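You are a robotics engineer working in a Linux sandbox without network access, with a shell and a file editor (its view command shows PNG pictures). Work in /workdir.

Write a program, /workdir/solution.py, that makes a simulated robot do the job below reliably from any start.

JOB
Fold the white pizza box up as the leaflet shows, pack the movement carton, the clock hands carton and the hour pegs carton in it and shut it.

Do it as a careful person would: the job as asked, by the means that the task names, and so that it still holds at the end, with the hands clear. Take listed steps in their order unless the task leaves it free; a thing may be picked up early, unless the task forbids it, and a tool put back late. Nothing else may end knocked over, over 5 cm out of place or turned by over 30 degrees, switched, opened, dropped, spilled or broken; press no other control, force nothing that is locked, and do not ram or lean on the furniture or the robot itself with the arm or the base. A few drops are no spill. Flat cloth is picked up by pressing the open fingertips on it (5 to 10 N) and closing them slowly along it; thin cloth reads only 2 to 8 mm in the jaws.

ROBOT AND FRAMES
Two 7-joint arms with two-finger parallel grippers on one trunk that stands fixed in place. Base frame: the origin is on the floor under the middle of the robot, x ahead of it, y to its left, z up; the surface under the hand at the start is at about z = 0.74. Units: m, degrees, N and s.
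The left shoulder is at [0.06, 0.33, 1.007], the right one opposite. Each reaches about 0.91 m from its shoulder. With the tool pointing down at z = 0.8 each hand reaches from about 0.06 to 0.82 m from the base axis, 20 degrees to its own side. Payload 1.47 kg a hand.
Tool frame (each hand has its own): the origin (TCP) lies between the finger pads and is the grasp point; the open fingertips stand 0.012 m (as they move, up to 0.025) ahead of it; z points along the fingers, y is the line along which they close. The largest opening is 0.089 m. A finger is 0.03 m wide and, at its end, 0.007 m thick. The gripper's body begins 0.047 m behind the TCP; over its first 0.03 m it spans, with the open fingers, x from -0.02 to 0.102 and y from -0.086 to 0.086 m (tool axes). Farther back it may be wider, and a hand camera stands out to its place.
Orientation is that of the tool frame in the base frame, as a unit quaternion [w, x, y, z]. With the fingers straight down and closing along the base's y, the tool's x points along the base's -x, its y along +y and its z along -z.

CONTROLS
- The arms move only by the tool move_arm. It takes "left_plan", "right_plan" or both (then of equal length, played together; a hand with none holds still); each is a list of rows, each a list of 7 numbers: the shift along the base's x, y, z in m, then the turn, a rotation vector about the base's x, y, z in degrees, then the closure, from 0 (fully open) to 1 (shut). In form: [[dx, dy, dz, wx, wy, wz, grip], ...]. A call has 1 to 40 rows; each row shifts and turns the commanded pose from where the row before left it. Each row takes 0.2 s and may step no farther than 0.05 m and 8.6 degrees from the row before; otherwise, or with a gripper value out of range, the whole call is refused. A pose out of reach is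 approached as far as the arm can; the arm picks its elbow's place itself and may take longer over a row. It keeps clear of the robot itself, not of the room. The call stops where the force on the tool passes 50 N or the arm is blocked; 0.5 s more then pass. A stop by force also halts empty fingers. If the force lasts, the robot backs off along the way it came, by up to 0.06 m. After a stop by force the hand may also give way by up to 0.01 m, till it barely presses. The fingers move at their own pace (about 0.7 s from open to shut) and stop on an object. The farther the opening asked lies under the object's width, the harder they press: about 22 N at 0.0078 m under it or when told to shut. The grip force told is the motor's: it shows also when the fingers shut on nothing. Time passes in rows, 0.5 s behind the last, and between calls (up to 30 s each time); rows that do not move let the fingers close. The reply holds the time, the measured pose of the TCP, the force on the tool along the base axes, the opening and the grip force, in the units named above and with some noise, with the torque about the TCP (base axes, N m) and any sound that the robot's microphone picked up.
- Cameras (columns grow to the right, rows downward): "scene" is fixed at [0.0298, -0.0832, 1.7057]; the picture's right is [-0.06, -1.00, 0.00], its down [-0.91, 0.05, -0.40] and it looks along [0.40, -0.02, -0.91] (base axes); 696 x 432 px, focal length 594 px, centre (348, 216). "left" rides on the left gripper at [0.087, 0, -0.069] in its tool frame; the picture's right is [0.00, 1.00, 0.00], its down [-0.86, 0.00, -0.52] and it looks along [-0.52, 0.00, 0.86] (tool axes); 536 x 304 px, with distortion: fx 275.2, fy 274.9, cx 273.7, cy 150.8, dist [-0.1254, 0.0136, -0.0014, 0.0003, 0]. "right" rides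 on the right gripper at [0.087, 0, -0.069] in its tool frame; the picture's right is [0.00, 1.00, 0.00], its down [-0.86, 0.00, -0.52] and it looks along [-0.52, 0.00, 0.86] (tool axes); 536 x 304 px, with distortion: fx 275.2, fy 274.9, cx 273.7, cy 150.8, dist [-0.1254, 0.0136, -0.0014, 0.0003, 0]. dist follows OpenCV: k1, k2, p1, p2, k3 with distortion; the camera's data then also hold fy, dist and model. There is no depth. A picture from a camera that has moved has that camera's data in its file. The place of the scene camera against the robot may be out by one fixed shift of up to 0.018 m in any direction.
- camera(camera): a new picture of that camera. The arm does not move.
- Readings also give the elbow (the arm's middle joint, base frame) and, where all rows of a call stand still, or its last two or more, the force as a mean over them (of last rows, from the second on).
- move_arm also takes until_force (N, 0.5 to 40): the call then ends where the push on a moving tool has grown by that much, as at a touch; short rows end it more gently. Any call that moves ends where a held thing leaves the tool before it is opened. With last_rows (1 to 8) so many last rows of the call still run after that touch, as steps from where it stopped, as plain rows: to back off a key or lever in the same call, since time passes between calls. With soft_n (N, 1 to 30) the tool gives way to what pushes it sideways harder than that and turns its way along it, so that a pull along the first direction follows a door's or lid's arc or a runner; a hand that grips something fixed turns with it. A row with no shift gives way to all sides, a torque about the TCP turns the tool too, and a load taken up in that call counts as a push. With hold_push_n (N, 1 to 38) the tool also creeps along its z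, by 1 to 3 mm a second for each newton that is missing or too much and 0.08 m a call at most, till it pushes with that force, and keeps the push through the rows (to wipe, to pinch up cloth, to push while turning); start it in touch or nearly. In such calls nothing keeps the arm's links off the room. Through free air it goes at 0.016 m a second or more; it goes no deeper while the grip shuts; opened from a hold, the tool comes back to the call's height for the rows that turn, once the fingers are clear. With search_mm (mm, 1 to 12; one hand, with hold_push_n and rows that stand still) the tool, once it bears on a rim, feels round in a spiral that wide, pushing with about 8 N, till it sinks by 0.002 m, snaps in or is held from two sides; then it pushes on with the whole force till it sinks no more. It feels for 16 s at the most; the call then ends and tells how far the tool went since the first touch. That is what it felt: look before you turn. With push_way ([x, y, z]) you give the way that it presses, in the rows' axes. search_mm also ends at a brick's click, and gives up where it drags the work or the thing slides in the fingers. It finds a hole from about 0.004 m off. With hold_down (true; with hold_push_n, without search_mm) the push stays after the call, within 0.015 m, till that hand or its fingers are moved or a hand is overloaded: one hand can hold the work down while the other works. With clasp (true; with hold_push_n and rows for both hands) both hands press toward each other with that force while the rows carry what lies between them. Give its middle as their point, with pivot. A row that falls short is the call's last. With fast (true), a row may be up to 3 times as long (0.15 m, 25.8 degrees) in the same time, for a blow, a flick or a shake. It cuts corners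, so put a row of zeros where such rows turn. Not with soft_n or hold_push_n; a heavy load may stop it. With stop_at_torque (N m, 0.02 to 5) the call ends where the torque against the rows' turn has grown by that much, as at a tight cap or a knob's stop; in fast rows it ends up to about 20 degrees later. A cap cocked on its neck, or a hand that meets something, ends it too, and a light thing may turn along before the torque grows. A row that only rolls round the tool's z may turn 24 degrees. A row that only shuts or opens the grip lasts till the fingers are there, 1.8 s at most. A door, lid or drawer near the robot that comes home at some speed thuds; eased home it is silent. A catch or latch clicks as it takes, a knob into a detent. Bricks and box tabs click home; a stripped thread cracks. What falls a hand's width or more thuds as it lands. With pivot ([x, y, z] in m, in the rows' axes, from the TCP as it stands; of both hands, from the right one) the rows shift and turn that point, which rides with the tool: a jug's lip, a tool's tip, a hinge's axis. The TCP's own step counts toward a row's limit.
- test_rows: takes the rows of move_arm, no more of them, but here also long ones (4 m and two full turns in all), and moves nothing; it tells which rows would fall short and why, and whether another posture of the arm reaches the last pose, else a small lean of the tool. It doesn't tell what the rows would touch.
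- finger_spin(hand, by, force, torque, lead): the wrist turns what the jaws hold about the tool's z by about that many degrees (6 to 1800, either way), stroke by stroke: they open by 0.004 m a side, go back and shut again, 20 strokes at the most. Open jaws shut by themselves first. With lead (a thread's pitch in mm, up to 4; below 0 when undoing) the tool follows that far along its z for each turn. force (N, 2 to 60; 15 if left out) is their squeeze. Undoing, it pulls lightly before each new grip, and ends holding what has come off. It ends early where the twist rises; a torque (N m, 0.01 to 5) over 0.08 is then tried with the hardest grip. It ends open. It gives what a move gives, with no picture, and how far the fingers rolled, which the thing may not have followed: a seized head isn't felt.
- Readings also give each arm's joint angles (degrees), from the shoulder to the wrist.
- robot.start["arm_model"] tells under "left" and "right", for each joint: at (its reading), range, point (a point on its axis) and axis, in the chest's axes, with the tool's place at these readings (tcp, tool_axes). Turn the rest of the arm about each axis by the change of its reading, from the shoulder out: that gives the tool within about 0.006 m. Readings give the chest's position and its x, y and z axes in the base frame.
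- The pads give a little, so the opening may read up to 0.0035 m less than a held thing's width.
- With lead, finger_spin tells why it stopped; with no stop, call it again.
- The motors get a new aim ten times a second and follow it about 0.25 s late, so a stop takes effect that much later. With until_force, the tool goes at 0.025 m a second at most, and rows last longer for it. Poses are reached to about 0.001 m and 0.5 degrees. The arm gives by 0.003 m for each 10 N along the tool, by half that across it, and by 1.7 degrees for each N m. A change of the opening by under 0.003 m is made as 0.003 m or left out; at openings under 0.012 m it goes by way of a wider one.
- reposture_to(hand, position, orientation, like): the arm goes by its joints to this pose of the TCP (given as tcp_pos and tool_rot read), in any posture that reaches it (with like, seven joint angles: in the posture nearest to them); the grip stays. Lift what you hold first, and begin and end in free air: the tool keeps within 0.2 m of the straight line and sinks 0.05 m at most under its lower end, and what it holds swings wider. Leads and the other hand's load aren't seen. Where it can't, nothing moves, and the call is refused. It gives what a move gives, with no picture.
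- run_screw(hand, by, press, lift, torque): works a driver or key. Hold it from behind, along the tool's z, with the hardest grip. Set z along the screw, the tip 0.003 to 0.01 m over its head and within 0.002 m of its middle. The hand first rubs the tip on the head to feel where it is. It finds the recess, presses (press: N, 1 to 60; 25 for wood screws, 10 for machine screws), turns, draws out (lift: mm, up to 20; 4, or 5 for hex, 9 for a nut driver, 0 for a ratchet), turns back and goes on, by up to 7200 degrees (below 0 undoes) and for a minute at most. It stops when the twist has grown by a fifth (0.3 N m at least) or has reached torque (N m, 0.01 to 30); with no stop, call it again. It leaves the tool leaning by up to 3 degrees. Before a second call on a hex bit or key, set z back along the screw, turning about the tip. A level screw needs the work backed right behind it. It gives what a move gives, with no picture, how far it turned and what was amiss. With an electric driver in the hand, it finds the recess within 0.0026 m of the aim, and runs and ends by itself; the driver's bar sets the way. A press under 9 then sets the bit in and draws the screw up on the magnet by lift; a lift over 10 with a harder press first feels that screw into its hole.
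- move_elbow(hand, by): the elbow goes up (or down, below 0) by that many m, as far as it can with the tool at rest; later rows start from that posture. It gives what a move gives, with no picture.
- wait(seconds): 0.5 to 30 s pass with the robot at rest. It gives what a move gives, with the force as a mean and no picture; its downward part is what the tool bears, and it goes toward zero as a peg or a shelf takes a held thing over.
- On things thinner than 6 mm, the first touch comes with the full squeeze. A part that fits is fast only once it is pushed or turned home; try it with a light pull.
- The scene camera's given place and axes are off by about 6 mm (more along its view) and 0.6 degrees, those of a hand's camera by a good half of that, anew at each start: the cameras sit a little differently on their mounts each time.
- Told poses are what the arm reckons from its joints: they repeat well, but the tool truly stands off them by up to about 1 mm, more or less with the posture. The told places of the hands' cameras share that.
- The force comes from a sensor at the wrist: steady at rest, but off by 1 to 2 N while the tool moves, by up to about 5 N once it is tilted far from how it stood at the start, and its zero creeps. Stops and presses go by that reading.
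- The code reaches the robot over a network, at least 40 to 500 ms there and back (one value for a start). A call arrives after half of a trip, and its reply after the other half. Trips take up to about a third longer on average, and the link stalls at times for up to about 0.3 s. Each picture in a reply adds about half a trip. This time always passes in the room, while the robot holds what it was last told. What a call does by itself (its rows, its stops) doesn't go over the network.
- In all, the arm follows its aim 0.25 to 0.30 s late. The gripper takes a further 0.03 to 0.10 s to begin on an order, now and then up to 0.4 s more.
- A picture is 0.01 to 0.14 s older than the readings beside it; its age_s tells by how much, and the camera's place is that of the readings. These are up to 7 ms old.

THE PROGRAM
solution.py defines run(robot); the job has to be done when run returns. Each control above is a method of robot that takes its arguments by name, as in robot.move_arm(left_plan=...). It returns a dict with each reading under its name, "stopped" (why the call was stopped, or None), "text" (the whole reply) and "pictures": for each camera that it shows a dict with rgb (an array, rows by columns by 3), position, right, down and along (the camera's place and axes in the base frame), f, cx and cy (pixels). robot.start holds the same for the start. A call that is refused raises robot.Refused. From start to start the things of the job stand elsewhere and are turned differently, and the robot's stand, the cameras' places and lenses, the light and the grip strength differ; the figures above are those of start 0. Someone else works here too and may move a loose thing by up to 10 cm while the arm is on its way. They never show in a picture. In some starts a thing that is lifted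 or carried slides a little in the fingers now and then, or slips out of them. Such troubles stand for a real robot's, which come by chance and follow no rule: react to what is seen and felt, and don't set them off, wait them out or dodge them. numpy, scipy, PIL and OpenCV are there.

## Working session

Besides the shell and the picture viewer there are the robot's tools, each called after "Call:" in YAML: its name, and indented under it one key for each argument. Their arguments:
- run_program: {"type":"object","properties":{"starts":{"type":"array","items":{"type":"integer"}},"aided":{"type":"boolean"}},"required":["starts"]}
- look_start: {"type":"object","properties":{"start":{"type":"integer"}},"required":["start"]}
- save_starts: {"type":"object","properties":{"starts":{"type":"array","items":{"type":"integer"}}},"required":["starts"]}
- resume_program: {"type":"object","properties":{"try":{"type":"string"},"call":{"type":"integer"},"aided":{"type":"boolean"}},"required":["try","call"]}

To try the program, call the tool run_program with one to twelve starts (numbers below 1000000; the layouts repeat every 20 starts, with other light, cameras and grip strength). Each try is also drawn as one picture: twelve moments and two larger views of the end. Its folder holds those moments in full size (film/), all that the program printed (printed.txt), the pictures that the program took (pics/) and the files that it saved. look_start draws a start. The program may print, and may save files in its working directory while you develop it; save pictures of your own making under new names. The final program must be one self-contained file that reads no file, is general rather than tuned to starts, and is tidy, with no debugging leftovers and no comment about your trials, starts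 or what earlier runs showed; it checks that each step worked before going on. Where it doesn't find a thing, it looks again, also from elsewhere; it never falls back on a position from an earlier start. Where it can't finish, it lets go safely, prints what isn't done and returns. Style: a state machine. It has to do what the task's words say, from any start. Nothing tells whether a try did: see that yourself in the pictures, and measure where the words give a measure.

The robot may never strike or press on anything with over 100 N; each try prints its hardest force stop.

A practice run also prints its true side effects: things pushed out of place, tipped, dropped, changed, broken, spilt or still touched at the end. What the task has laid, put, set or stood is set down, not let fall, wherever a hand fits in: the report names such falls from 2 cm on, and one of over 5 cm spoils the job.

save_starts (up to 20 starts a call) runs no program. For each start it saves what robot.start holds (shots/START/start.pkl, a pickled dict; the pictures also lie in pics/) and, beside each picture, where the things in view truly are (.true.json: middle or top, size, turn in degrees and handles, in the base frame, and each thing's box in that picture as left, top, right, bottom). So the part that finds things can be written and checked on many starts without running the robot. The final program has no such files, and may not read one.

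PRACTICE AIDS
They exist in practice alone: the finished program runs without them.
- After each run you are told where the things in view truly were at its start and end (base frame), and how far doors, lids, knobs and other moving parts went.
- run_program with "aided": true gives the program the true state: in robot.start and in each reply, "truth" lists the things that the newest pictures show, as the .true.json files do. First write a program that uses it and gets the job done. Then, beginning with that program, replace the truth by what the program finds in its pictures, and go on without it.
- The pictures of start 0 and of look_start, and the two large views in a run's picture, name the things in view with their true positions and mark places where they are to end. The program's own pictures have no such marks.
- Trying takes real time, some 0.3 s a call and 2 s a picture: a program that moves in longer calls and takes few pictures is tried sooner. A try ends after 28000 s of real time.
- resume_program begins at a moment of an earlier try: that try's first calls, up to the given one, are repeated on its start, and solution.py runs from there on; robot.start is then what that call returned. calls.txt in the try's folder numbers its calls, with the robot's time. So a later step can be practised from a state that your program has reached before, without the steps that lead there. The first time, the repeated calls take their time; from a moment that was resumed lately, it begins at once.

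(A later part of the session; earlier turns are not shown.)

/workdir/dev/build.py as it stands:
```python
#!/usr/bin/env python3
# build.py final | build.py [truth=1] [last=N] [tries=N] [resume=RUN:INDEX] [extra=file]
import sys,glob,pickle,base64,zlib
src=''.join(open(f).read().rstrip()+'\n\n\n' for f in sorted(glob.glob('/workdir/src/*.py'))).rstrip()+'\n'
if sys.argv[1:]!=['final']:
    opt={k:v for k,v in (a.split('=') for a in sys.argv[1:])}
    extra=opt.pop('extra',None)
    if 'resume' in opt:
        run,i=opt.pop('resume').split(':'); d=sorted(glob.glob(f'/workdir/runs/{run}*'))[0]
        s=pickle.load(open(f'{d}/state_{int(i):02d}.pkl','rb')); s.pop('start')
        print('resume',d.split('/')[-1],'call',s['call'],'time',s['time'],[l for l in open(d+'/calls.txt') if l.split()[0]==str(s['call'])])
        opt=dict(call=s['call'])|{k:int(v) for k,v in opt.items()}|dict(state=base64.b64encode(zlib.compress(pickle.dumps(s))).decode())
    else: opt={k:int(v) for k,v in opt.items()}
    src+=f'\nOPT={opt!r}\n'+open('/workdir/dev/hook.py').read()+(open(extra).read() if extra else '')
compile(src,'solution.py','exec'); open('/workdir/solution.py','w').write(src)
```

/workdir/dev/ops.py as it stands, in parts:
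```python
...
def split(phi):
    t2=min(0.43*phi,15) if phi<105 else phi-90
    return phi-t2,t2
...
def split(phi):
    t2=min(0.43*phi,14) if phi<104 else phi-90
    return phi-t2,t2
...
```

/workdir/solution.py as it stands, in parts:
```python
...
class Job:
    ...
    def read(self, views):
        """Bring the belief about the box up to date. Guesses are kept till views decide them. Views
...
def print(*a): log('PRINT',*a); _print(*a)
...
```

Call:
run_program:
  starts: [350,346,355]
  aided: true

```text
start 350: the program ran to its end; ended at 505 s after 219 calls; force stops 0; side effects: none; picture: runs/126_start350/film.png
truly, at the start (base frame, m): white pizza box middle [0.416, -0.118, 0.741], turned 169.0 degrees; movement carton middle [0.329, 0.129, 0.763], turned -77.0 degrees; white pizza box inside top [0.416, -0.119, 0.743], turned 169.0 degrees; clock hands carton middle [0.412, 0.148, 0.76], turned -77.0 degrees; hour pegs carton middle [0.485, 0.165, 0.761], turned -77.0 degrees; order goods board middle [0.407, 0.147, 0.746], turned -77.0 degrees; white pizza box left side middle [0.535, -0.14, 0.741], turned to 0.0 degrees (shut 90.0, open 0.0); white pizza box front wall middle [0.438, -0.004, 0.741], turned to -0.0 degrees (shut 90.0, open 0.0); white pizza box wall top middle [0.443, 0.024, 0.741], turned to -0.0 degrees (shut 90.0, open 0.0); white pizza box left front ear middle [0.557, -0.025, 0.741], turned to -0.0 degrees (shut 90.0, open 0.0); white pizza box inner wall middle [0.448, 0.051, 0.741], turned to -0.0 degrees (shut 90.0, open 0.0); white pizza box back wall middle [0.395, -0.232, 0.741], turned to -0.0 degrees (shut 90.0, open 0.0); white pizza box right side middle [0.297, -0.095, 0.741], turned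 to 0.0 degrees (shut 90.0, open 0.0); white pizza box left back ear middle [0.514, -0.254, 0.741], turned to 0.0 degrees (shut 90.0, open 0.0); white pizza box right front ear middle [0.319, 0.02, 0.741], turned to 0.0 degrees (shut 90.0, open 0.0); box folding leaflet middle [0.686, -0.278, 0.873], turned -92.0 degrees
truly, at the end (base frame, m): white pizza box middle [0.413, -0.148, 0.741], turned 170.0 degrees; movement carton middle [0.45, -0.118, 0.754], turned 79.0 degrees; white pizza box inside top [0.413, -0.149, 0.743], turned 170.0 degrees; clock hands carton middle [0.356, -0.141, 0.751], turned -100.0 degrees; hour pegs carton middle [0.436, -0.191, 0.752], turned 169.0 degrees; white pizza box back wall middle [0.392, -0.262, 0.742], turned to 0.0 degrees (shut 90.0, open 0.0); white pizza box left side middle [0.532, -0.17, 0.742], turned to 0.0 degrees (shut 90.0, open 0.0); white pizza box left back ear middle [0.511, -0.283, 0.742], turned to 0.0 degrees (shut 90.0, open 0.0); white pizza box right side middle [0.294, -0.126, 0.742], turned to 0.0 degrees (shut 90.0, open 0.0); white pizza box front wall middle [0.434, -0.033, 0.742], turned to 0.0 degrees (shut 90.0, open 0.0); white pizza box right back ear middle [0.273, -0.239, 0.742], turned to 0.0 degrees (shut 90.0, open 0.0); white pizza box left front ear middle [0.553, -0.054, 0.742], turned to 0.0 degrees (shut 90.0, open 0.0); white pizza box wall top middle [0.439, -0.006, 0.742], turned to -0.0 degrees (shut 90.0, open 0.0); white pizza box lid middle [0.372, -0.371, 0.742], turned to -0.0 degrees (shut 90.0, open 0.0); white pizza box lid flap middle [0.353, -0.476, 0.741], turned to 0.0 degrees (shut 90.0, open 0.0); white pizza box left lid wing middle [0.481, -0.394, 0.742], turned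 to 0.0 degrees (shut 90.0, open 0.0)
truly, parts that move: white pizza box left side turns from 90 (shut) to 0 (open) degrees: 0 at the start, 0 to 0 on the way, 0 at the end; white pizza box front wall turns from 90 (shut) to 0 (open) degrees: -0 at the start, -0 to -0 on the way, 0 at the end; white pizza box wall top turns from 90 (shut) to 0 (open) degrees: -0 at the start, -0 to -0 on the way, -0 at the end; white pizza box left front ear turns from 90 (shut) to 0 (open) degrees: -0 at the start, -0 to -0 on the way, 0 at the end; white pizza box inner wall turns from 90 (shut) to 0 (open) degrees: -0 at the start, -0 to -0 on the way, 0 at the end; white pizza box back wall turns from 90 (shut) to 0 (open) degrees: -0 at the start, -0 to -0 on the way, 0 at the end; white pizza box right side turns from 90 (shut) to 0 (open) degrees: 0 at the start, 0 to 0 on the way, 0 at the end; white pizza box left back ear turns from 90 (shut) to 0 (open) degrees: 0 at the start, 0 to 0 on the way, 0 at the end
pack the first carton: the fingers missed the movement carton
pack the second carton: the fingers did not get down beside the clock hands carton
The box is folded, packed and shut.

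start 346: the program ran to its end; ended at 313 s after 148 calls; force stops 0; side effects: none; picture: runs/126_start346/film.png
truly, at the start (base frame, m): white pizza box middle [0.524, -0.078, 0.741], turned -174.0 degrees; movement carton middle [0.453, 0.223, 0.763], turned -88.0 degrees; white pizza box inside top [0.524, -0.08, 0.743], turned -174.0 degrees; clock hands carton middle [0.538, 0.225, 0.76], turned -88.0 degrees; hour pegs carton middle [0.613, 0.228, 0.761], turned -88.0 degrees; white pizza box right side middle [0.403, -0.091, 0.741], turned to 0.0 degrees (shut 90.0, open 0.0); white pizza box right back ear middle [0.416, -0.206, 0.741], turned to 0.0 degrees (shut 90.0, open 0.0); white pizza box back wall middle [0.536, -0.194, 0.741], turned to -0.0 degrees (shut 90.0, open 0.0); white pizza box right front ear middle [0.391, 0.026, 0.741], turned to -0.0 degrees (shut 90.0, open 0.0); white pizza box front wall middle [0.512, 0.037, 0.741], turned to -0.0 degrees (shut 90.0, open 0.0); white pizza box wall top middle [0.509, 0.065, 0.741], turned to -0.0 degrees (shut 90.0, open 0.0); order goods board middle [0.533, 0.225, 0.746], turned -88.0 degrees; white pizza box inner wall middle [0.506, 0.092, 0.741], turned to 0.0 degrees (shut 90.0, open 0.0); white pizza box left side middle [0.644, -0.065, 0.741], turned to 0.0 degrees (shut 90.0, open 0.0); white pizza box left back ear middle [0.656, -0.181, 0.741], turned to 0.0 degrees (shut 90.0, open 0.0); white pizza box right lid wing middle [0.438, -0.319, 0.741], turned to 0.0 degrees (shut 90.0, open 0.0)
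truly, at the end (base frame, m): white pizza box middle [0.524, -0.078, 0.741], turned -174.0 degrees; movement carton middle [0.55, -0.043, 0.754], turned -174.0 degrees; white pizza box inside top [0.524, -0.08, 0.743], turned -174.0 degrees; clock hands carton middle [0.467, -0.089, 0.751], turned 96.0 degrees; hour pegs carton middle [0.558, -0.114, 0.752], turned -174.0 degrees; white pizza box back wall middle [0.536, -0.194, 0.742], turned to 0.0 degrees (shut 90.0, open 0.0); white pizza box left side middle [0.644, -0.066, 0.742], turned to 0.0 degrees (shut 90.0, open 0.0); white pizza box left back ear middle [0.657, -0.181, 0.742], turned to 0.0 degrees (shut 90.0, open 0.0); white pizza box right side middle [0.403, -0.091, 0.742], turned to 0.0 degrees (shut 90.0, open 0.0); white pizza box front wall middle [0.512, 0.037, 0.742], turned to 0.0 degrees (shut 90.0, open 0.0); white pizza box right back ear middle [0.416, -0.206, 0.742], turned to 0.0 degrees (shut 90.0, open 0.0); white pizza box left front ear middle [0.632, 0.051, 0.742], turned to 0.0 degrees (shut 90.0, open 0.0); white pizza box wall top middle [0.509, 0.065, 0.742], turned to -0.0 degrees (shut 90.0, open 0.0); white pizza box lid middle [0.548, -0.304, 0.742], turned to -0.0 degrees (shut 90.0, open 0.0); white pizza box left lid wing middle [0.659, -0.296, 0.742], turned to 0.0 degrees (shut 90.0, open 0.0); white pizza box inner wall middle [0.506, 0.092, 0.742], turned to -0.0 degrees (shut 90.0, open 0.0)
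truly, parts that move: white pizza box right side turns from 90 (shut) to 0 (open) degrees: 0 at the start, 0 to 0 on the way, 0 at the end; white pizza box right back ear turns from 90 (shut) to 0 (open) degrees: 0 at the start, 0 to 0 on the way, 0 at the end; white pizza box back wall turns from 90 (shut) to 0 (open) degrees: -0 at the start, -0 to -0 on the way, 0 at the end; white pizza box right front ear turns from 90 (shut) to 0 (open) degrees: -0 at the start, -0 to -0 on the way, 0 at the end; white pizza box front wall turns from 90 (shut) to 0 (open) degrees: -0 at the start, -0 to -0 on the way, 0 at the end; white pizza box wall top turns from 90 (shut) to 0 (open) degrees: -0 at the start, -0 to -0 on the way, -0 at the end; white pizza box inner wall turns from 90 (shut) to 0 (open) degrees: 0 at the start, 0 to 0 on the way, -0 at the end; white pizza box left side turns from 90 (shut) to 0 (open) degrees: 0 at the start, 0 to 0 on the way, 0 at the end
pack the first carton: the fingers missed the movement carton
The box is folded, packed and shut.

start 355: the program ran to its end; ended at 443 s after 207 calls; force stops 0; side effects: none; picture: runs/126_start355/film.png
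truly, at the start (base frame, m): white pizza box middle [0.448, -0.061, 0.741], turned 161.0 degrees; movement carton middle [0.354, 0.162, 0.763], turned -82.0 degrees; white pizza box inside top [0.448, -0.063, 0.743], turned 161.0 degrees; clock hands carton middle [0.439, 0.173, 0.76], turned -82.0 degrees; hour pegs carton middle [0.513, 0.184, 0.761], turned -82.0 degrees; white pizza box back wall middle [0.41, -0.171, 0.741], turned to -0.0 degrees (shut 90.0, open 0.0); white pizza box left back ear middle [0.524, -0.211, 0.741], turned to 0.0 degrees (shut 90.0, open 0.0); white pizza box lid middle [0.373, -0.276, 0.741], turned to -0.0 degrees (shut 90.0, open 0.0); white pizza box left side middle [0.562, -0.101, 0.741], turned to -0.0 degrees (shut 90.0, open 0.0); white pizza box right back ear middle [0.296, -0.13, 0.741], turned to 0.0 degrees (shut 90.0, open 0.0); white pizza box left lid wing middle [0.476, -0.316, 0.741], turned to 0.0 degrees (shut 90.0, open 0.0); white pizza box right side middle [0.334, -0.021, 0.741], turned to 0.0 degrees (shut 90.0, open 0.0); order goods board middle [0.434, 0.173, 0.746], turned -82.0 degrees; white pizza box right lid wing middle [0.267, -0.242, 0.741], turned to 0.0 degrees (shut 90.0, open 0.0); green cloth middle [0.532, 0.479, 0.757], its own corners [[0.491, 0.594, 0.741], [0.52, 0.503, 0.74], [0.648, 0.383, 0.741], [0.467, 0.443, 0.741]], 25% lying open; white pizza box front wall middle [0.487, 0.048, 0.741], turned to -0.0 degrees (shut 90.0, open 0.0)
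truly, at the end (base frame, m): white pizza box middle [0.444, -0.096, 0.741], turned 161.0 degrees; movement carton middle [0.485, -0.072, 0.754], turned -20.0 degrees; white pizza box inside top [0.443, -0.098, 0.743], turned 161.0 degrees; clock hands carton middle [0.39, -0.079, 0.751], turned -110.0 degrees; hour pegs carton middle [0.461, -0.143, 0.752], turned 161.0 degrees; white pizza box back wall middle [0.405, -0.206, 0.742], turned to 0.0 degrees (shut 90.0, open 0.0); white pizza box left side middle [0.558, -0.136, 0.742], turned to 0.0 degrees (shut 90.0, open 0.0); white pizza box left back ear middle [0.519, -0.246, 0.742], turned to 0.0 degrees (shut 90.0, open 0.0); white pizza box right side middle [0.329, -0.056, 0.742], turned to 0.0 degrees (shut 90.0, open 0.0); white pizza box front wall middle [0.482, 0.014, 0.741], turned to -0.0 degrees (shut 90.0, open 0.0); white pizza box right back ear middle [0.291, -0.165, 0.742], turned to 0.0 degrees (shut 90.0, open 0.0); white pizza box left front ear middle [0.597, -0.026, 0.742], turned to 0.0 degrees (shut 90.0, open 0.0); white pizza box wall top middle [0.492, 0.04, 0.742], turned to 0.0 degrees (shut 90.0, open 0.0); white pizza box lid middle [0.368, -0.31, 0.742], turned to -0.0 degrees (shut 90.0, open 0.0); white pizza box left lid wing middle [0.472, -0.35, 0.742], turned to 0.0 degrees (shut 90.0, open 0.0); white pizza box inner wall middle [0.501, 0.066, 0.741], turned to -0.0 degrees (shut 90.0, open 0.0)
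truly, parts that move: white pizza box back wall turns from 90 (shut) to 0 (open) degrees: -0 at the start, -0 to -0 on the way, 0 at the end; white pizza box left back ear turns from 90 (shut) to 0 (open) degrees: 0 at the start, 0 to 0 on the way, 0 at the end; white pizza box lid turns from 90 (shut) to 0 (open) degrees: -0 at the start, -0 to -0 on the way, -0 at the end; white pizza box left side turns from 90 (shut) to 0 (open) degrees: -0 at the start, -0 to -0 on the way, 0 at the end; white pizza box right back ear turns from 90 (shut) to 0 (open) degrees: 0 at the start, 0 to 0 on the way, 0 at the end; white pizza box left lid wing turns from 90 (shut) to 0 (open) degrees: 0 at the start, 0 to 0 on the way, 0 at the end; white pizza box right side turns from 90 (shut) to 0 (open) degrees: 0 at the start, 0 to 0 on the way, 0 at the end; white pizza box right lid wing turns from 90 (shut) to 0 (open) degrees: 0 at the start, 0 to 0 on the way, 0 at the end
pack the first carton: the fingers missed the movement carton
The box is folded, packed and shut.
```

```bash
cd /workdir && for s in 350 346 355; do echo == $s; grep -h "GRIP\|BLOCKED\|PRINT\|^STATE 1[123]\|set_down" runs/126_start$s/log.txt | cut -c1-150; done; echo; awk '/STATE 12 .* try 2/,/STATE 12 .* try 3/' runs/126_start350/log.txt | cut -c1-170 | tail -30
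```

```text
== 350
STATE 11 pack the first carton try 1 call 69 t 150 05:06:27
 GRIP 1 movement carton width 58.0 aim 74.0 reads 74.4 force 0.0
PRINT pack the first carton: the fingers missed the movement carton
STATE 11 pack the first carton try 2 call 81 t 190 05:07:00
 GRIP 2 movement carton width 58.0 aim 51.5 reads 57.2 force 12.4
STATE 12 pack the second carton try 1 call 119 t 282 05:08:29
 GRIP 3 clock hands carton width 32.0 aim 29.0 reads 31.6 force 6.4
 BLOCKED
 BLOCKED
  [131] 313 set_down l[-55.1 288.6  13.5] F[ 0.7 -0.3  0.2] w32 STOP touch
STATE 12 pack the second carton try 2 call 134 t 317 05:09:04
PRINT pack the second carton: the fingers did not get down beside the clock hands carton
STATE 12 pack the second carton try 3 call 142 t 339 05:09:27
 GRIP 4 clock hands carton width 32.0 aim 29.0 reads 31.6 force 5.8
 BLOCKED
STATE 12 pack the second carton try 4 call 172 t 405 05:10:43
 GRIP 5 clock hands carton width 32.0 aim 29.0 reads 31.6 force 5.4
STATE 13 pack the third carton try 1 call 203 t 470 05:11:59
 GRIP 6 hour pegs carton width 42.0 aim 39.0 reads 41.6 force 5.4
PRINT The box is folded, packed and shut.
== 346
STATE 11 pack the first carton try 1 call 26 t 50 05:04:45
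 GRIP 1 movement carton width 58.0 aim 74.0 reads 74.2 force 0.0
PRINT pack the first carton: the fingers missed the movement carton
STATE 11 pack the first carton try 2 call 39 t 83 05:05:15
 GRIP 2 movement carton width 58.0 aim 51.5 reads 57.1 force 14.4
STATE 12 pack the second carton try 1 call 71 t 152 05:06:23
 GRIP 3 clock hands carton width 32.0 aim 29.0 reads 31.7 force 4.9
 BLOCKED
 BLOCKED
  [82] 176 set_down l[ 47.6 299.2  14.8] F[-0.1  0.   0. ] w32 STOP touch
STATE 12 pack the second carton try 2 call 85 t 179 05:06:49
 GRIP 4 clock hands carton width 32.0 aim 29.0 reads 31.7 force 5.1
 BLOCKED
STATE 12 pack the second carton try 3 call 102 t 211 05:07:21
 GRIP 5 clock hands carton width 32.0 aim 29.0 reads 31.7 force 6.1
STATE 13 pack the third carton try 1 call 132 t 281 05:08:31
 GRIP 6 hour pegs carton width 42.0 aim 39.0 reads 41.6 force 6.2
PRINT The box is folded, packed and shut.
== 355
STATE 11 pack the first carton try 1 call 73 t 154 05:06:34
 GRIP 1 movement carton width 58.0 aim 74.0 reads 74.0 force 0.1
PRINT pack the first carton: the fingers missed the movement carton
STATE 11 pack the first carton try 2 call 85 t 186 05:07:05
 GRIP 2 movement carton width 58.0 aim 51.5 reads 56.8 force 17.4
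STATE 12 pack the second carton try 1 call 131 t 294 05:08:56
 GRIP 3 clock hands carton width 32.0 aim 29.0 reads 31.6 force 10.0
 BLOCKED
 BLOCKED
  [142] 314 set_down l[-93.6 249.6  15.5] F[-0.5  0.1  1.3] w32 STOP touch
STATE 12 pack the second carton try 2 call 145 t 316 05:09:27
 GRIP 4 clock hands carton width 32.0 aim 29.0 reads 31.6 force 10.2
 BLOCKED
STATE 12 pack the second carton try 3 call 162 t 343 05:10:00
 GRIP 5 clock hands carton width 32.0 aim 29.0 reads 31.6 force 8.5
STATE 13 pack the third carton try 1 call 191 t 410 05:11:21
 GRIP 6 hour pegs carton width 42.0 aim 39.0 reads 41.6 force 9.9
PRINT The box is folded, packed and shut.

STATE 12 pack the second carton try 2 call 134 t 317 05:09:04
 PLAN margin 24 box [ 413.  -146.6  -10.7]  work left cam-90 lean0@-180 [-57.  -4.   6.] hold - 0.0s
 LOOK 136 seen 0.98 moved [ 0.2 -0.2 -0. ] err 0.1 0.6 -0.15 
 CARTON 138 clock [413. 148. 103.] floor 11 h 16 misfit 0.4 true [412. 149.  20.] -77.0 0
 CARTON 138 hour  [486. 165. 103.] floor 12 h 18 misfit 0.5 true [485. 165.  21.] -77.0 0
 CARTON 138 clock [413. 148. 103.] floor 11 h 16 misfit 0.4 true [412. 149.  20.] -77.0 0
  [139] 334 take_carton l[-54.9 289.1  60.1] F[0.  0.3 0.4] w48
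  [140] 336 take_carton l[-54.5 288.5  27.5] F[-0.3 -0.2  1.2] w48 STOP touch
  [141] 339 retreat l[-54.4 288.4 125.1] F[ 0.4 -0.2  0.3] w48
 CARTON 142 clock [377. 130. 103.] floor 12 h 16 misfit 0.8 true [376. 131.  20.] -77.0 0
PRINT pack the second carton: the fingers did not get down beside the clock hands carton
FAILED pack the second carton
STATE 12 pack the second carton try 3 call 142 t 339 05:09:27
```

```bash
cd /workdir && python3 dev/build.py final && cp solution.py keep/solution_127.py && rm -rf keep/src_127 && cp -r src keep/src_127 && python3 - <<'E'
import ast,re
s=open('solution.py').read(); t=ast.parse(s)
print('lines',s.count('\n'),'longest',max(map(len,s.split('\n'))))
print('imports',sorted({a.name if isinstance(n,ast.Import) else n.module for n in ast.walk(t) if isinstance(n,(ast.Import,ast.ImportFrom)) for a in n.names}))
print('suspects',re.findall(r'\bopen\(|pickle|imread|imwrite|truth|\bOPT\b|\blog\(|np\.load',s))
names=[n.name for n in ast.walk(t) if isinstance(n,(ast.FunctionDef,ast.ClassDef))]
print('unused',[n for n in names if len(re.findall(r'\b'+n+r'\b',s))<2 and not n.startswith('__')])
for f in ast.walk(t):
    if isinstance(f,ast.FunctionDef):
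        st={n.id for n in ast.walk(f) if isinstance(n,ast.Name) and isinstance(n.ctx,ast.Store)}
        ld={n.id for n in ast.walk(f) if isinstance(n,ast.Name) and isinstance(n.ctx,ast.Load)}
        if st-ld-{'_'}: print('unused local',f.name,st-ld-{'_'})
E
sed -n '/^def pack(job)/,/^def floor_holds/p' solution.py
```

```text
lines 2341 longest 120
imports ['collections', 'contextlib', 'cv2', 'itertools', 'math', 'numpy', 're', 'scipy.optimize', 'scipy.spatial.transform']
suspects []
unused ['run']
def pack(job):
    """Take the next carton from where it lies and set it down at its spot in the box."""
    if job.tries > 2 or any(carton.name not in job.cartons for carton in job.unpacked):
        search_cartons(job)
        if any(note_packed(job, carton) for carton in job.unpacked):
            return True
    plan = job.arrange(packings(job), [])
    pick = carton, hand, place, width, *_ = plan.work.detail
    job.park(hand.other)
    job.fly({hand: plan.work.poses[0].opened(0).in_world(job.box.place)})
    job.look(hand)
    try:
        askew = job.cartons[carton.name].askew
        grip, droop = take_askew_carton(job, pick) if askew else (take_carton(job, pick), np.zeros(3))
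    except Trouble:
        job.failed_grips.append(place)
        raise
    goal = plan.work.poses[1].in_world(job.box.place)
    placed = set_down(job, pick, goal.shifted(-goal.axes @ droop), grip, droop[2])
    hand.move([hand.aim.opened(width + 12)] * 3)
    hand.move([raised(hand.aim)])
    sight(job, carton, job.look(hand) if placed else [hand.view()], 3)
    return note_packed(job, carton)


def floor_holds(job, lift):
```

Call:
run_program:
  starts: [350,360,361,362,363,364,365,366,367,368,369]

```text
start 350: the program ran to its end; ended at 1342 s after 600 calls; force stops 1, the hardest at 56 N; side effects: none; picture: runs/127_start350/film.png
truly, at the start (base frame, m): white pizza box middle [0.416, -0.118, 0.741], turned 169.0 degrees; movement carton middle [0.329, 0.129, 0.763], turned -77.0 degrees; white pizza box inside top [0.416, -0.119, 0.743], turned 169.0 degrees; clock hands carton middle [0.412, 0.148, 0.76], turned -77.0 degrees; hour pegs carton middle [0.485, 0.165, 0.761], turned -77.0 degrees; order goods board middle [0.407, 0.147, 0.746], turned -77.0 degrees; white pizza box left side middle [0.535, -0.14, 0.741], turned to 0.0 degrees (shut 90.0, open 0.0); white pizza box front wall middle [0.438, -0.004, 0.741], turned to -0.0 degrees (shut 90.0, open 0.0); white pizza box wall top middle [0.443, 0.024, 0.741], turned to -0.0 degrees (shut 90.0, open 0.0); white pizza box left front ear middle [0.557, -0.025, 0.741], turned to -0.0 degrees (shut 90.0, open 0.0); white pizza box inner wall middle [0.448, 0.051, 0.741], turned to -0.0 degrees (shut 90.0, open 0.0); white pizza box back wall middle [0.395, -0.232, 0.741], turned to -0.0 degrees (shut 90.0, open 0.0); white pizza box right side middle [0.297,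 -0.095, 0.741], turned to 0.0 degrees (shut 90.0, open 0.0); white pizza box left back ear middle [0.514, -0.254, 0.741], turned to 0.0 degrees (shut 90.0, open 0.0); white pizza box right front ear middle [0.319, 0.02, 0.741], turned to 0.0 degrees (shut 90.0, open 0.0); box folding leaflet middle [0.686, -0.278, 0.873], turned -92.0 degrees
truly, at the end (base frame, m): white pizza box middle [0.35, -0.233, 0.741], turned 179.0 degrees; white pizza box back wall middle [0.349, -0.325, 0.766], turned to 87.5 degrees (shut 90.0, open 0.0); white pizza box left back ear middle [0.418, -0.322, 0.766], turned to 89.4 degrees (shut 90.0, open 0.0); white pizza box lid middle [0.35, -0.24, 0.79], turned to 92.5 degrees (shut 90.0, open 0.0); white pizza box right lid wing middle [0.26, -0.236, 0.772], turned to 98.3 degrees (shut 90.0, open 0.0); white pizza box left lid wing middle [0.439, -0.238, 0.771], turned to 97.4 degrees (shut 90.0, open 0.0); white pizza box right side middle [0.253, -0.232, 0.766], turned to 89.7 degrees (shut 90.0, open 0.0); white pizza box left side middle [0.446, -0.234, 0.766], turned to 89.2 degrees (shut 90.0, open 0.0); white pizza box wall top middle [0.351, -0.144, 0.79], turned to 90.7 degrees (shut 90.0, open 0.0); white pizza box lid flap middle [0.35, -0.152, 0.77], turned to 87.1 degrees (shut 90.0, open 0.0); white pizza box inner wall middle [0.351, -0.148, 0.766], turned to 88.4 degrees (shut 90.0, open 0.0); white pizza box front wall middle [0.351, -0.141, 0.766], turned to 89.4 degrees (shut 90.0, open 0.0); order goods board middle [0.407, 0.147, 0.746], turned -77.0 degrees; box folding leaflet middle [0.686, -0.278, 0.873], turned -92.0 degrees
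truly, parts that move: white pizza box left side turns from 90 (shut) to 0 (open) degrees: 0 at the start, 0 to 146.3 on the way, 89.2 at the end; white pizza box front wall turns from 90 (shut) to 0 (open) degrees: -0 at the start, -0 to 90.7 on the way, 89.4 at the end; white pizza box wall top turns from 90 (shut) to 0 (open) degrees: -0 at the start, -0 to 96.8 on the way, 90.7 at the end; white pizza box left front ear turns from 90 (shut) to 0 (open) degrees: -0 at the start, -27.9 to 153.3 on the way, 89.6 at the end; white pizza box inner wall turns from 90 (shut) to 0 (open) degrees: -0 at the start, -0 to 109.9 on the way, 88.4 at the end; white pizza box back wall turns from 90 (shut) to 0 (open) degrees: -0 at the start, -0.3 to 90.5 on the way, 87.5 at the end; white pizza box right side turns from 90 (shut) to 0 (open) degrees: 0 at the start, 0 to 148.3 on the way, 89.7 at the end; white pizza box left back ear turns from 90 (shut) to 0 (open) degrees: 0 at the start, -27.9 to 153.6 on the way, 89.4 at the end
turn in the far front ear: stopped in row 11 (right hand): the force on the tool passed its limit at 56 N (the readings are from after the stop); the commanded pose is now the measured one
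The box is folded, packed and shut.

start 360: the program ran to its end; ended at 1169 s after 631 calls; force stops 0; side effects: none; picture: runs/127_start360/film.png
truly, at the start (base frame, m): white pizza box middle [0.423, -0.136, 0.741], turned -174.0 degrees; movement carton middle [0.559, 0.179, 0.763], turned 100.0 degrees; white pizza box inside top [0.423, -0.138, 0.743], turned -174.0 degrees; clock hands carton middle [0.475, 0.163, 0.76], turned 100.0 degrees; hour pegs carton middle [0.401, 0.15, 0.761], turned 100.0 degrees; white pizza box back wall middle [0.436, -0.252, 0.741], turned to -0.0 degrees (shut 90.0, open 0.0); white pizza box left back ear middle [0.556, -0.238, 0.741], turned to 0.0 degrees (shut 90.0, open 0.0); box folding leaflet middle [0.672, -0.198, 0.873], turned -84.0 degrees; white pizza box left side middle [0.543, -0.123, 0.741], turned to 0.0 degrees (shut 90.0, open 0.0); white pizza box lid middle [0.449, -0.362, 0.741], turned to 0.0 degrees (shut 90.0, open 0.0); white pizza box right back ear middle [0.316, -0.265, 0.741], turned to 0.0 degrees (shut 90.0, open 0.0); white pizza box right side middle [0.303, -0.15, 0.741], turned to 0.0 degrees (shut 90.0, open 0.0); white pizza box left lid wing middle [0.559, -0.353, 0.741], turned to 0.0 degrees (shut 90.0, open 0.0); white pizza box front wall middle [0.41, -0.021, 0.741], turned to -0.0 degrees (shut 90.0, open 0.0); white pizza box right lid wing middle [0.339, -0.378, 0.741], turned to 0.0 degrees (shut 90.0, open 0.0); white pizza box left front ear middle [0.53, -0.006, 0.741], turned to -0.0 degrees (shut 90.0, open 0.0)
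truly, at the end (base frame, m): white pizza box middle [0.351, -0.252, 0.741], turned 179.0 degrees; white pizza box back wall middle [0.349, -0.344, 0.766], turned to 87.4 degrees (shut 90.0, open 0.0); green cloth middle [0.482, 0.429, 0.757], its own corners [[0.441, 0.544, 0.741], [0.47, 0.453, 0.74], [0.598, 0.333, 0.741], [0.417, 0.393, 0.741]], 25% lying open; white pizza box left back ear middle [0.419, -0.341, 0.766], turned to 89.4 degrees (shut 90.0, open 0.0); white pizza box lid middle [0.35, -0.259, 0.791], turned to 92.4 degrees (shut 90.0, open 0.0); white pizza box right lid wing middle [0.26, -0.254, 0.772], turned to 93.9 degrees (shut 90.0, open 0.0); white pizza box right side middle [0.254, -0.25, 0.766], turned to 89.4 degrees (shut 90.0, open 0.0); white pizza box left lid wing middle [0.44, -0.257, 0.772], turned to 97.1 degrees (shut 90.0, open 0.0); white pizza box left side middle [0.447, -0.253, 0.766], turned to 89.2 degrees (shut 90.0, open 0.0); white pizza box wall top middle [0.352, -0.163, 0.791], turned to 90.0 degrees (shut 90.0, open 0.0); white pizza box lid flap middle [0.352, -0.171, 0.771], turned to 87.2 degrees (shut 90.0, open 0.0); white pizza box inner wall middle [0.352, -0.167, 0.766], turned to 89.2 degrees (shut 90.0, open 0.0); white pizza box front wall middle [0.352, -0.16, 0.766], turned to 89.4 degrees (shut 90.0, open 0.0); order goods board middle [0.48, 0.164, 0.746], turned 100.0 degrees
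truly, parts that move: white pizza box back wall turns from 90 (shut) to 0 (open) degrees: -0 at the start, -0.1 to 90.5 on the way, 87.4 at the end; white pizza box left back ear turns from 90 (shut) to 0 (open) degrees: 0 at the start, -27.9 to 149.5 on the way, 89.4 at the end; white pizza box left side turns from 90 (shut) to 0 (open) degrees: 0 at the start, 0 to 146.4 on the way, 89.2 at the end; white pizza box lid turns from 90 (shut) to 0 (open) degrees: 0 at the start, -0.1 to 92.4 on the way, 92.4 at the end; white pizza box right back ear turns from 90 (shut) to 0 (open) degrees: 0 at the start, -40.1 to 151.8 on the way, 89.4 at the end; white pizza box right side turns from 90 (shut) to 0 (open) degrees: 0 at the start, 0 to 149.3 on the way, 89.4 at the end; white pizza box left lid wing turns from 90 (shut) to 0 (open) degrees: 0 at the start, 0 to 168.4 on the way, 97.1 at the end; white pizza box front wall turns from 90 (shut) to 0 (open) degrees: -0 at the start, -0 to 90.7 on the way, 89.4 at the end
pack the first carton: the fingers did not get down beside the movement carton
The box is folded, packed and shut.

start 361: the program ran to its end; ended at 983 s after 518 calls; force stops 0; side effects: none; picture: runs/127_start361/film.png
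truly, at the start (base frame, m): white pizza box middle [0.459, -0.158, 0.741], turned 178.0 degrees; movement carton middle [0.408, 0.162, 0.763], turned -103.0 degrees; white pizza box inside top [0.459, -0.159, 0.743], turned 178.0 degrees; clock hands carton middle [0.491, 0.142, 0.76], turned -103.0 degrees; hour pegs carton middle [0.564, 0.125, 0.761], turned -103.0 degrees; white pizza box back wall middle [0.456, -0.274, 0.741], turned to -0.0 degrees (shut 90.0, open 0.0); white pizza box left side middle [0.58, -0.161, 0.741], turned to 0.0 degrees (shut 90.0, open 0.0); white pizza box left back ear middle [0.577, -0.277, 0.741], turned to 0.0 degrees (shut 90.0, open 0.0); order goods board middle [0.486, 0.143, 0.746], turned -103.0 degrees; box folding leaflet middle [0.736, -0.289, 0.873], turned -102.0 degrees; white pizza box front wall middle [0.462, -0.041, 0.741], turned to -0.0 degrees (shut 90.0, open 0.0); white pizza box right side middle [0.338, -0.154, 0.741], turned to 0.0 degrees (shut 90.0, open 0.0); white pizza box left front ear middle [0.583, -0.044, 0.741], turned to -0.0 degrees (shut 90.0, open 0.0); white pizza box right back ear middle [0.335, -0.27, 0.741], turned to 0.0 degrees (shut 90.0, open 0.0); white pizza box lid middle [0.453, -0.385, 0.741], turned to 0.0 degrees (shut 90.0, open 0.0); white pizza box left lid wing middle [0.564, -0.391, 0.741], turned to 0.0 degrees (shut 90.0, open 0.0)
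truly, at the end (base frame, m): white pizza box middle [0.476, -0.193, 0.741], turned 163.0 degrees; green cloth middle [0.532, 0.429, 0.757], its own corners [[0.491, 0.544, 0.741], [0.52, 0.452, 0.74], [0.648, 0.333, 0.741], [0.468, 0.392, 0.741]], 25% lying open; white pizza box back wall middle [0.448, -0.281, 0.766], turned to 87.4 degrees (shut 90.0, open 0.0); white pizza box left back ear middle [0.515, -0.298, 0.766], turned to 89.4 degrees (shut 90.0, open 0.0); white pizza box lid middle [0.473, -0.2, 0.791], turned to 92.3 degrees (shut 90.0, open 0.0); white pizza box right lid wing middle [0.388, -0.17, 0.772], turned to 94.9 degrees (shut 90.0, open 0.0); white pizza box right side middle [0.383, -0.164, 0.766], turned to 89.5 degrees (shut 90.0, open 0.0); white pizza box left lid wing middle [0.56, -0.223, 0.772], turned to 96.9 degrees (shut 90.0, open 0.0); white pizza box left side middle [0.568, -0.221, 0.766], turned to 89.8 degrees (shut 90.0, open 0.0)
truly, parts that move: white pizza box back wall turns from 90 (shut) to 0 (open) degrees: -0 at the start, -0.1 to 90.5 on the way, 87.4 at the end; white pizza box left side turns from 90 (shut) to 0 (open) degrees: 0 at the start, 0 to 150.2 on the way, 89.8 at the end; white pizza box left back ear turns from 90 (shut) to 0 (open) degrees: 0 at the start, -44 to 153.4 on the way, 89.4 at the end; white pizza box front wall turns from 90 (shut) to 0 (open) degrees: -0 at the start, -0 to 90.6 on the way, 89.4 at the end; white pizza box right side turns from 90 (shut) to 0 (open) degrees: 0 at the start, 0 to 147.7 on the way, 89.5 at the end; white pizza box left front ear turns from 90 (shut) to 0 (open) degrees: -0 at the start, -44.1 to 145 on the way, 89.6 at the end; white pizza box right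 back ear turns from 90 (shut) to 0 (open) degrees: 0 at the start, -30.6 to 154.5 on the way, 89.4 at the end; white pizza box lid turns from 90 (shut) to 0 (open) degrees: 0 at the start, 0 to 92.3 on the way, 92.3 at the end
The box is folded, packed and shut.

start 362: the program ran to its end; ended at 1027 s after 517 calls; force stops 0; side effects: none; picture: runs/127_start362/film.png
truly, at the start (base frame, m): white pizza box middle [0.492, -0.262, 0.741], turned -178.0 degrees; movement carton middle [0.473, 0.001, 0.763], turned 9.0 degrees; white pizza box inside top [0.492, -0.263, 0.743], turned -178.0 degrees; clock hands carton middle [0.459, 0.085, 0.76], turned 9.0 degrees; hour pegs carton middle [0.447, 0.159, 0.761], turned 9.0 degrees; green cloth middle [0.582, 0.329, 0.757], its own corners [[0.541, 0.444, 0.741], [0.57, 0.353, 0.74], [0.698, 0.233, 0.741], [0.517, 0.293, 0.741]], 25% lying open; order goods board middle [0.46, 0.08, 0.746], turned 9.0 degrees; white pizza box right side middle [0.371, -0.266, 0.741], turned to 0.0 degrees (shut 90.0, open 0.0); white pizza box right back ear middle [0.375, -0.381, 0.741], turned to 0.0 degrees (shut 90.0, open 0.0); white pizza box back wall middle [0.496, -0.378, 0.741], turned to -0.0 degrees (shut 90.0, open 0.0); white pizza box right front ear middle [0.367, -0.148, 0.741], turned to -0.0 degrees (shut 90.0, open 0.0); white pizza box front wall middle [0.488, -0.145, 0.741], turned to -0.0 degrees (shut 90.0, open 0.0); white pizza box wall top middle [0.487, -0.118, 0.741], turned to -0.0 degrees (shut 90.0, open 0.0); white pizza box left side middle [0.613, -0.258, 0.741], turned to 0.0 degrees (shut 90.0, open 0.0); white pizza box inner wall middle [0.486, -0.09,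 0.741], turned to 0.0 degrees (shut 90.0, open 0.0); white pizza box left back ear middle [0.617, -0.373, 0.741], turned to 0.0 degrees (shut 90.0, open 0.0)
truly, at the end (base frame, m): white pizza box middle [0.402, -0.227, 0.741], turned -180.0 degrees; white pizza box back wall middle [0.402, -0.32, 0.766], turned to 87.5 degrees (shut 90.0, open 0.0); white pizza box left back ear middle [0.471, -0.316, 0.766], turned to 89.4 degrees (shut 90.0, open 0.0); white pizza box lid middle [0.402, -0.235, 0.79], turned to 93.0 degrees (shut 90.0, open 0.0); white pizza box right side middle [0.305, -0.228, 0.766], turned to 89.7 degrees (shut 90.0, open 0.0); white pizza box left lid wing middle [0.491, -0.231, 0.771], turned to 97.5 degrees (shut 90.0, open 0.0); green cloth middle [0.582, 0.329, 0.757], its own corners [[0.541, 0.444, 0.741], [0.57, 0.353, 0.74], [0.698, 0.233, 0.741], [0.517, 0.293, 0.741]], 25% lying open; white pizza box left side middle [0.498, -0.227, 0.766], turned to 89.3 degrees (shut 90.0, open 0.0); white pizza box wall top middle [0.401, -0.139, 0.791], turned to 89.9 degrees (shut 90.0, open 0.0); white pizza box lid flap middle [0.401, -0.147, 0.769], turned to 86.7 degrees (shut 90.0, open 0.0); white pizza box inner wall middle [0.401, -0.143, 0.766], turned to 89.3 degrees (shut 90.0, open 0.0); white pizza box front wall middle [0.401, -0.136, 0.766], turned to 89.4 degrees (shut 90.0, open 0.0)
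truly, parts that move: white pizza box right side turns from 90 (shut) to 0 (open) degrees: 0 at the start, 0 to 144.7 on the way, 89.7 at the end; white pizza box right back ear turns from 90 (shut) to 0 (open) degrees: 0 at the start, -23.6 to 149.3 on the way, 89.4 at the end; white pizza box back wall turns from 90 (shut) to 0 (open) degrees: -0 at the start, -0 to 90.5 on the way, 87.5 at the end; white pizza box right front ear turns from 90 (shut) to 0 (open) degrees: -0 at the start, -23.6 to 147.2 on the way, 89.6 at the end; white pizza box front wall turns from 90 (shut) to 0 (open) degrees: -0 at the start, -0 to 90.5 on the way, 89.4 at the end; white pizza box wall top turns from 90 (shut) to 0 (open) degrees: -0 at the start, -0 to 96.7 on the way, 89.9 at the end; white pizza box left side turns from 90 (shut) to 0 (open) degrees: 0 at the start, 0 to 147.3 on the way, 89.3 at the end; white pizza box inner wall turns from 90 (shut) to 0 (open) degrees: 0 at the start, 0 to 110.1 on the way, 89.3 at the end
The box is folded, packed and shut.

start 363: the program ran to its end; ended at 1049 s after 544 calls; force stops 0; side effects: none; picture: runs/127_start363/film.png
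truly, at the start (base frame, m): white pizza box middle [0.421, -0.148, 0.741], turned 178.0 degrees; movement carton middle [0.546, 0.197, 0.763], turned 92.0 degrees; white pizza box inside top [0.421, -0.15, 0.743], turned 178.0 degrees; clock hands carton middle [0.461, 0.194, 0.76], turned 92.0 degrees; hour pegs carton middle [0.386, 0.191, 0.761], turned 92.0 degrees; order goods board middle [0.466, 0.194, 0.746], turned 92.0 degrees; white pizza box left side middle [0.542, -0.152, 0.741], turned to 0.0 degrees (shut 90.0, open 0.0); white pizza box front wall middle [0.425, -0.032, 0.741], turned to -0.0 degrees (shut 90.0, open 0.0); box folding leaflet middle [0.683, -0.167, 0.873], turned -87.0 degrees; white pizza box back wall middle [0.417, -0.264, 0.741], turned to -0.0 degrees (shut 90.0, open 0.0); white pizza box wall top middle [0.426, -0.004, 0.741], turned to -0.0 degrees (shut 90.0, open 0.0); white pizza box right side middle [0.3, -0.144, 0.741], turned to 0.0 degrees (shut 90.0, open 0.0); white pizza box left front ear middle [0.546, -0.035, 0.741], turned to -0.0 degrees (shut 90.0, open 0.0); white pizza box inner wall middle [0.427, 0.024, 0.741], turned to 0.0 degrees (shut 90.0, open 0.0); white pizza box left back ear middle [0.538, -0.268, 0.741], turned to 0.0 degrees (shut 90.0, open 0.0); white pizza box right front ear middle [0.304, -0.026, 0.741], turned to -0.0 degrees (shut 90.0, open 0.0)
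truly, at the end (base frame, m): white pizza box middle [0.378, -0.234, 0.741], turned -180.0 degrees; green cloth middle [0.482, 0.479, 0.757], its own corners [[0.441, 0.594, 0.741], [0.47, 0.502, 0.74], [0.598, 0.383, 0.741], [0.418, 0.442, 0.741]], 25% lying open; white pizza box back wall middle [0.378, -0.327, 0.766], turned to 87.5 degrees (shut 90.0, open 0.0); white pizza box left back ear middle [0.447, -0.323, 0.766], turned to 89.4 degrees (shut 90.0, open 0.0); white pizza box lid middle [0.378, -0.242, 0.789], turned to 93.2 degrees (shut 90.0, open 0.0); white pizza box right lid wing middle [0.288, -0.239, 0.77], turned to 96.2 degrees (shut 90.0, open 0.0); white pizza box right side middle [0.281, -0.235, 0.766], turned to 89.7 degrees (shut 90.0, open 0.0); white pizza box left lid wing middle [0.468, -0.238, 0.77], turned to 94.1 degrees (shut 90.0, open 0.0); white pizza box left side middle [0.474, -0.234, 0.766], turned to 89.4 degrees (shut 90.0, open 0.0); white pizza box wall top middle [0.378, -0.146, 0.79], turned to 92.0 degrees (shut 90.0, open 0.0); order goods board middle [0.466, 0.194, 0.746], turned 92.0 degrees; white pizza box lid flap middle [0.378, -0.154, 0.768], turned to 86.4 degrees (shut 90.0, open 0.0); white pizza box inner wall middle [0.378, -0.15, 0.766], turned to 87.2 degrees (shut 90.0, open 0.0); white pizza box front wall middle [0.378, -0.143, 0.766], turned to 89.4 degrees (shut 90.0, open 0.0)
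truly, parts that move: white pizza box left side turns from 90 (shut) to 0 (open) degrees: 0 at the start, 0 to 147.4 on the way, 89.4 at the end; white pizza box front wall turns from 90 (shut) to 0 (open) degrees: -0 at the start, -0 to 90.6 on the way, 89.4 at the end; white pizza box back wall turns from 90 (shut) to 0 (open) degrees: -0 at the start, -0.6 to 90.5 on the way, 87.5 at the end; white pizza box wall top turns from 90 (shut) to 0 (open) degrees: -0 at the start, -0 to 97 on the way, 92 at the end; white pizza box right side turns from 90 (shut) to 0 (open) degrees: 0 at the start, 0 to 151.5 on the way, 89.7 at the end; white pizza box left front ear turns from 90 (shut) to 0 (open) degrees: -0 at the start, -29.6 to 147.5 on the way, 89.6 at the end; white pizza box inner wall turns from 90 (shut) to 0 (open) degrees: 0 at the start, 0 to 110.1 on the way, 87.2 at the end; white pizza box left back ear turns from 90 (shut) to 0 (open) degrees: 0 at the start, -29.6 to 153.4 on the way, 89.4 at the end
The box is folded, packed and shut.

start 364: the program ran to its end; ended at 1117 s after 537 calls; force stops 0; side effects: none; picture: runs/127_start364/film.png
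truly, at the start (base frame, m): white pizza box middle [0.416, -0.17, 0.741], turned 173.0 degrees; movement carton middle [0.553, 0.101, 0.763], turned 83.0 degrees; white pizza box inside top [0.416, -0.171, 0.743], turned 173.0 degrees; clock hands carton middle [0.469, 0.112, 0.76], turned 83.0 degrees; hour pegs carton middle [0.394, 0.121, 0.761], turned 83.0 degrees; order goods board middle [0.474, 0.111, 0.746], turned 83.0 degrees; white pizza box inner wall middle [0.438, 0.001, 0.741], turned to 0.0 degrees (shut 90.0, open 0.0); green cloth middle [0.482, 0.379, 0.757], its own corners [[0.441, 0.494, 0.741], [0.47, 0.403, 0.74], [0.598, 0.283, 0.741], [0.417, 0.343, 0.741]], 25% lying open; white pizza box wall top middle [0.434, -0.027, 0.741], turned to -0.0 degrees (shut 90.0, open 0.0); white pizza box back wall middle [0.401, -0.285, 0.741], turned to -0.0 degrees (shut 90.0, open 0.0); white pizza box front wall middle [0.431, -0.054, 0.741], turned to -0.0 degrees (shut 90.0, open 0.0); white pizza box right back ear middle [0.281, -0.269, 0.741], turned to 0.0 degrees (shut 90.0, open 0.0); white pizza box right side middle [0.296, -0.154, 0.741], turned to 0.0 degrees (shut 90.0, open 0.0); white pizza box left back ear middle [0.521, -0.3, 0.741], turned to 0.0 degrees (shut 90.0, open 0.0); white pizza box right front ear middle [0.311, -0.038, 0.741], turned to -0.0 degrees (shut 90.0, open 0.0); white pizza box left side middle [0.536, -0.185, 0.741], turned to 0.0 degrees (shut 90.0, open 0.0)
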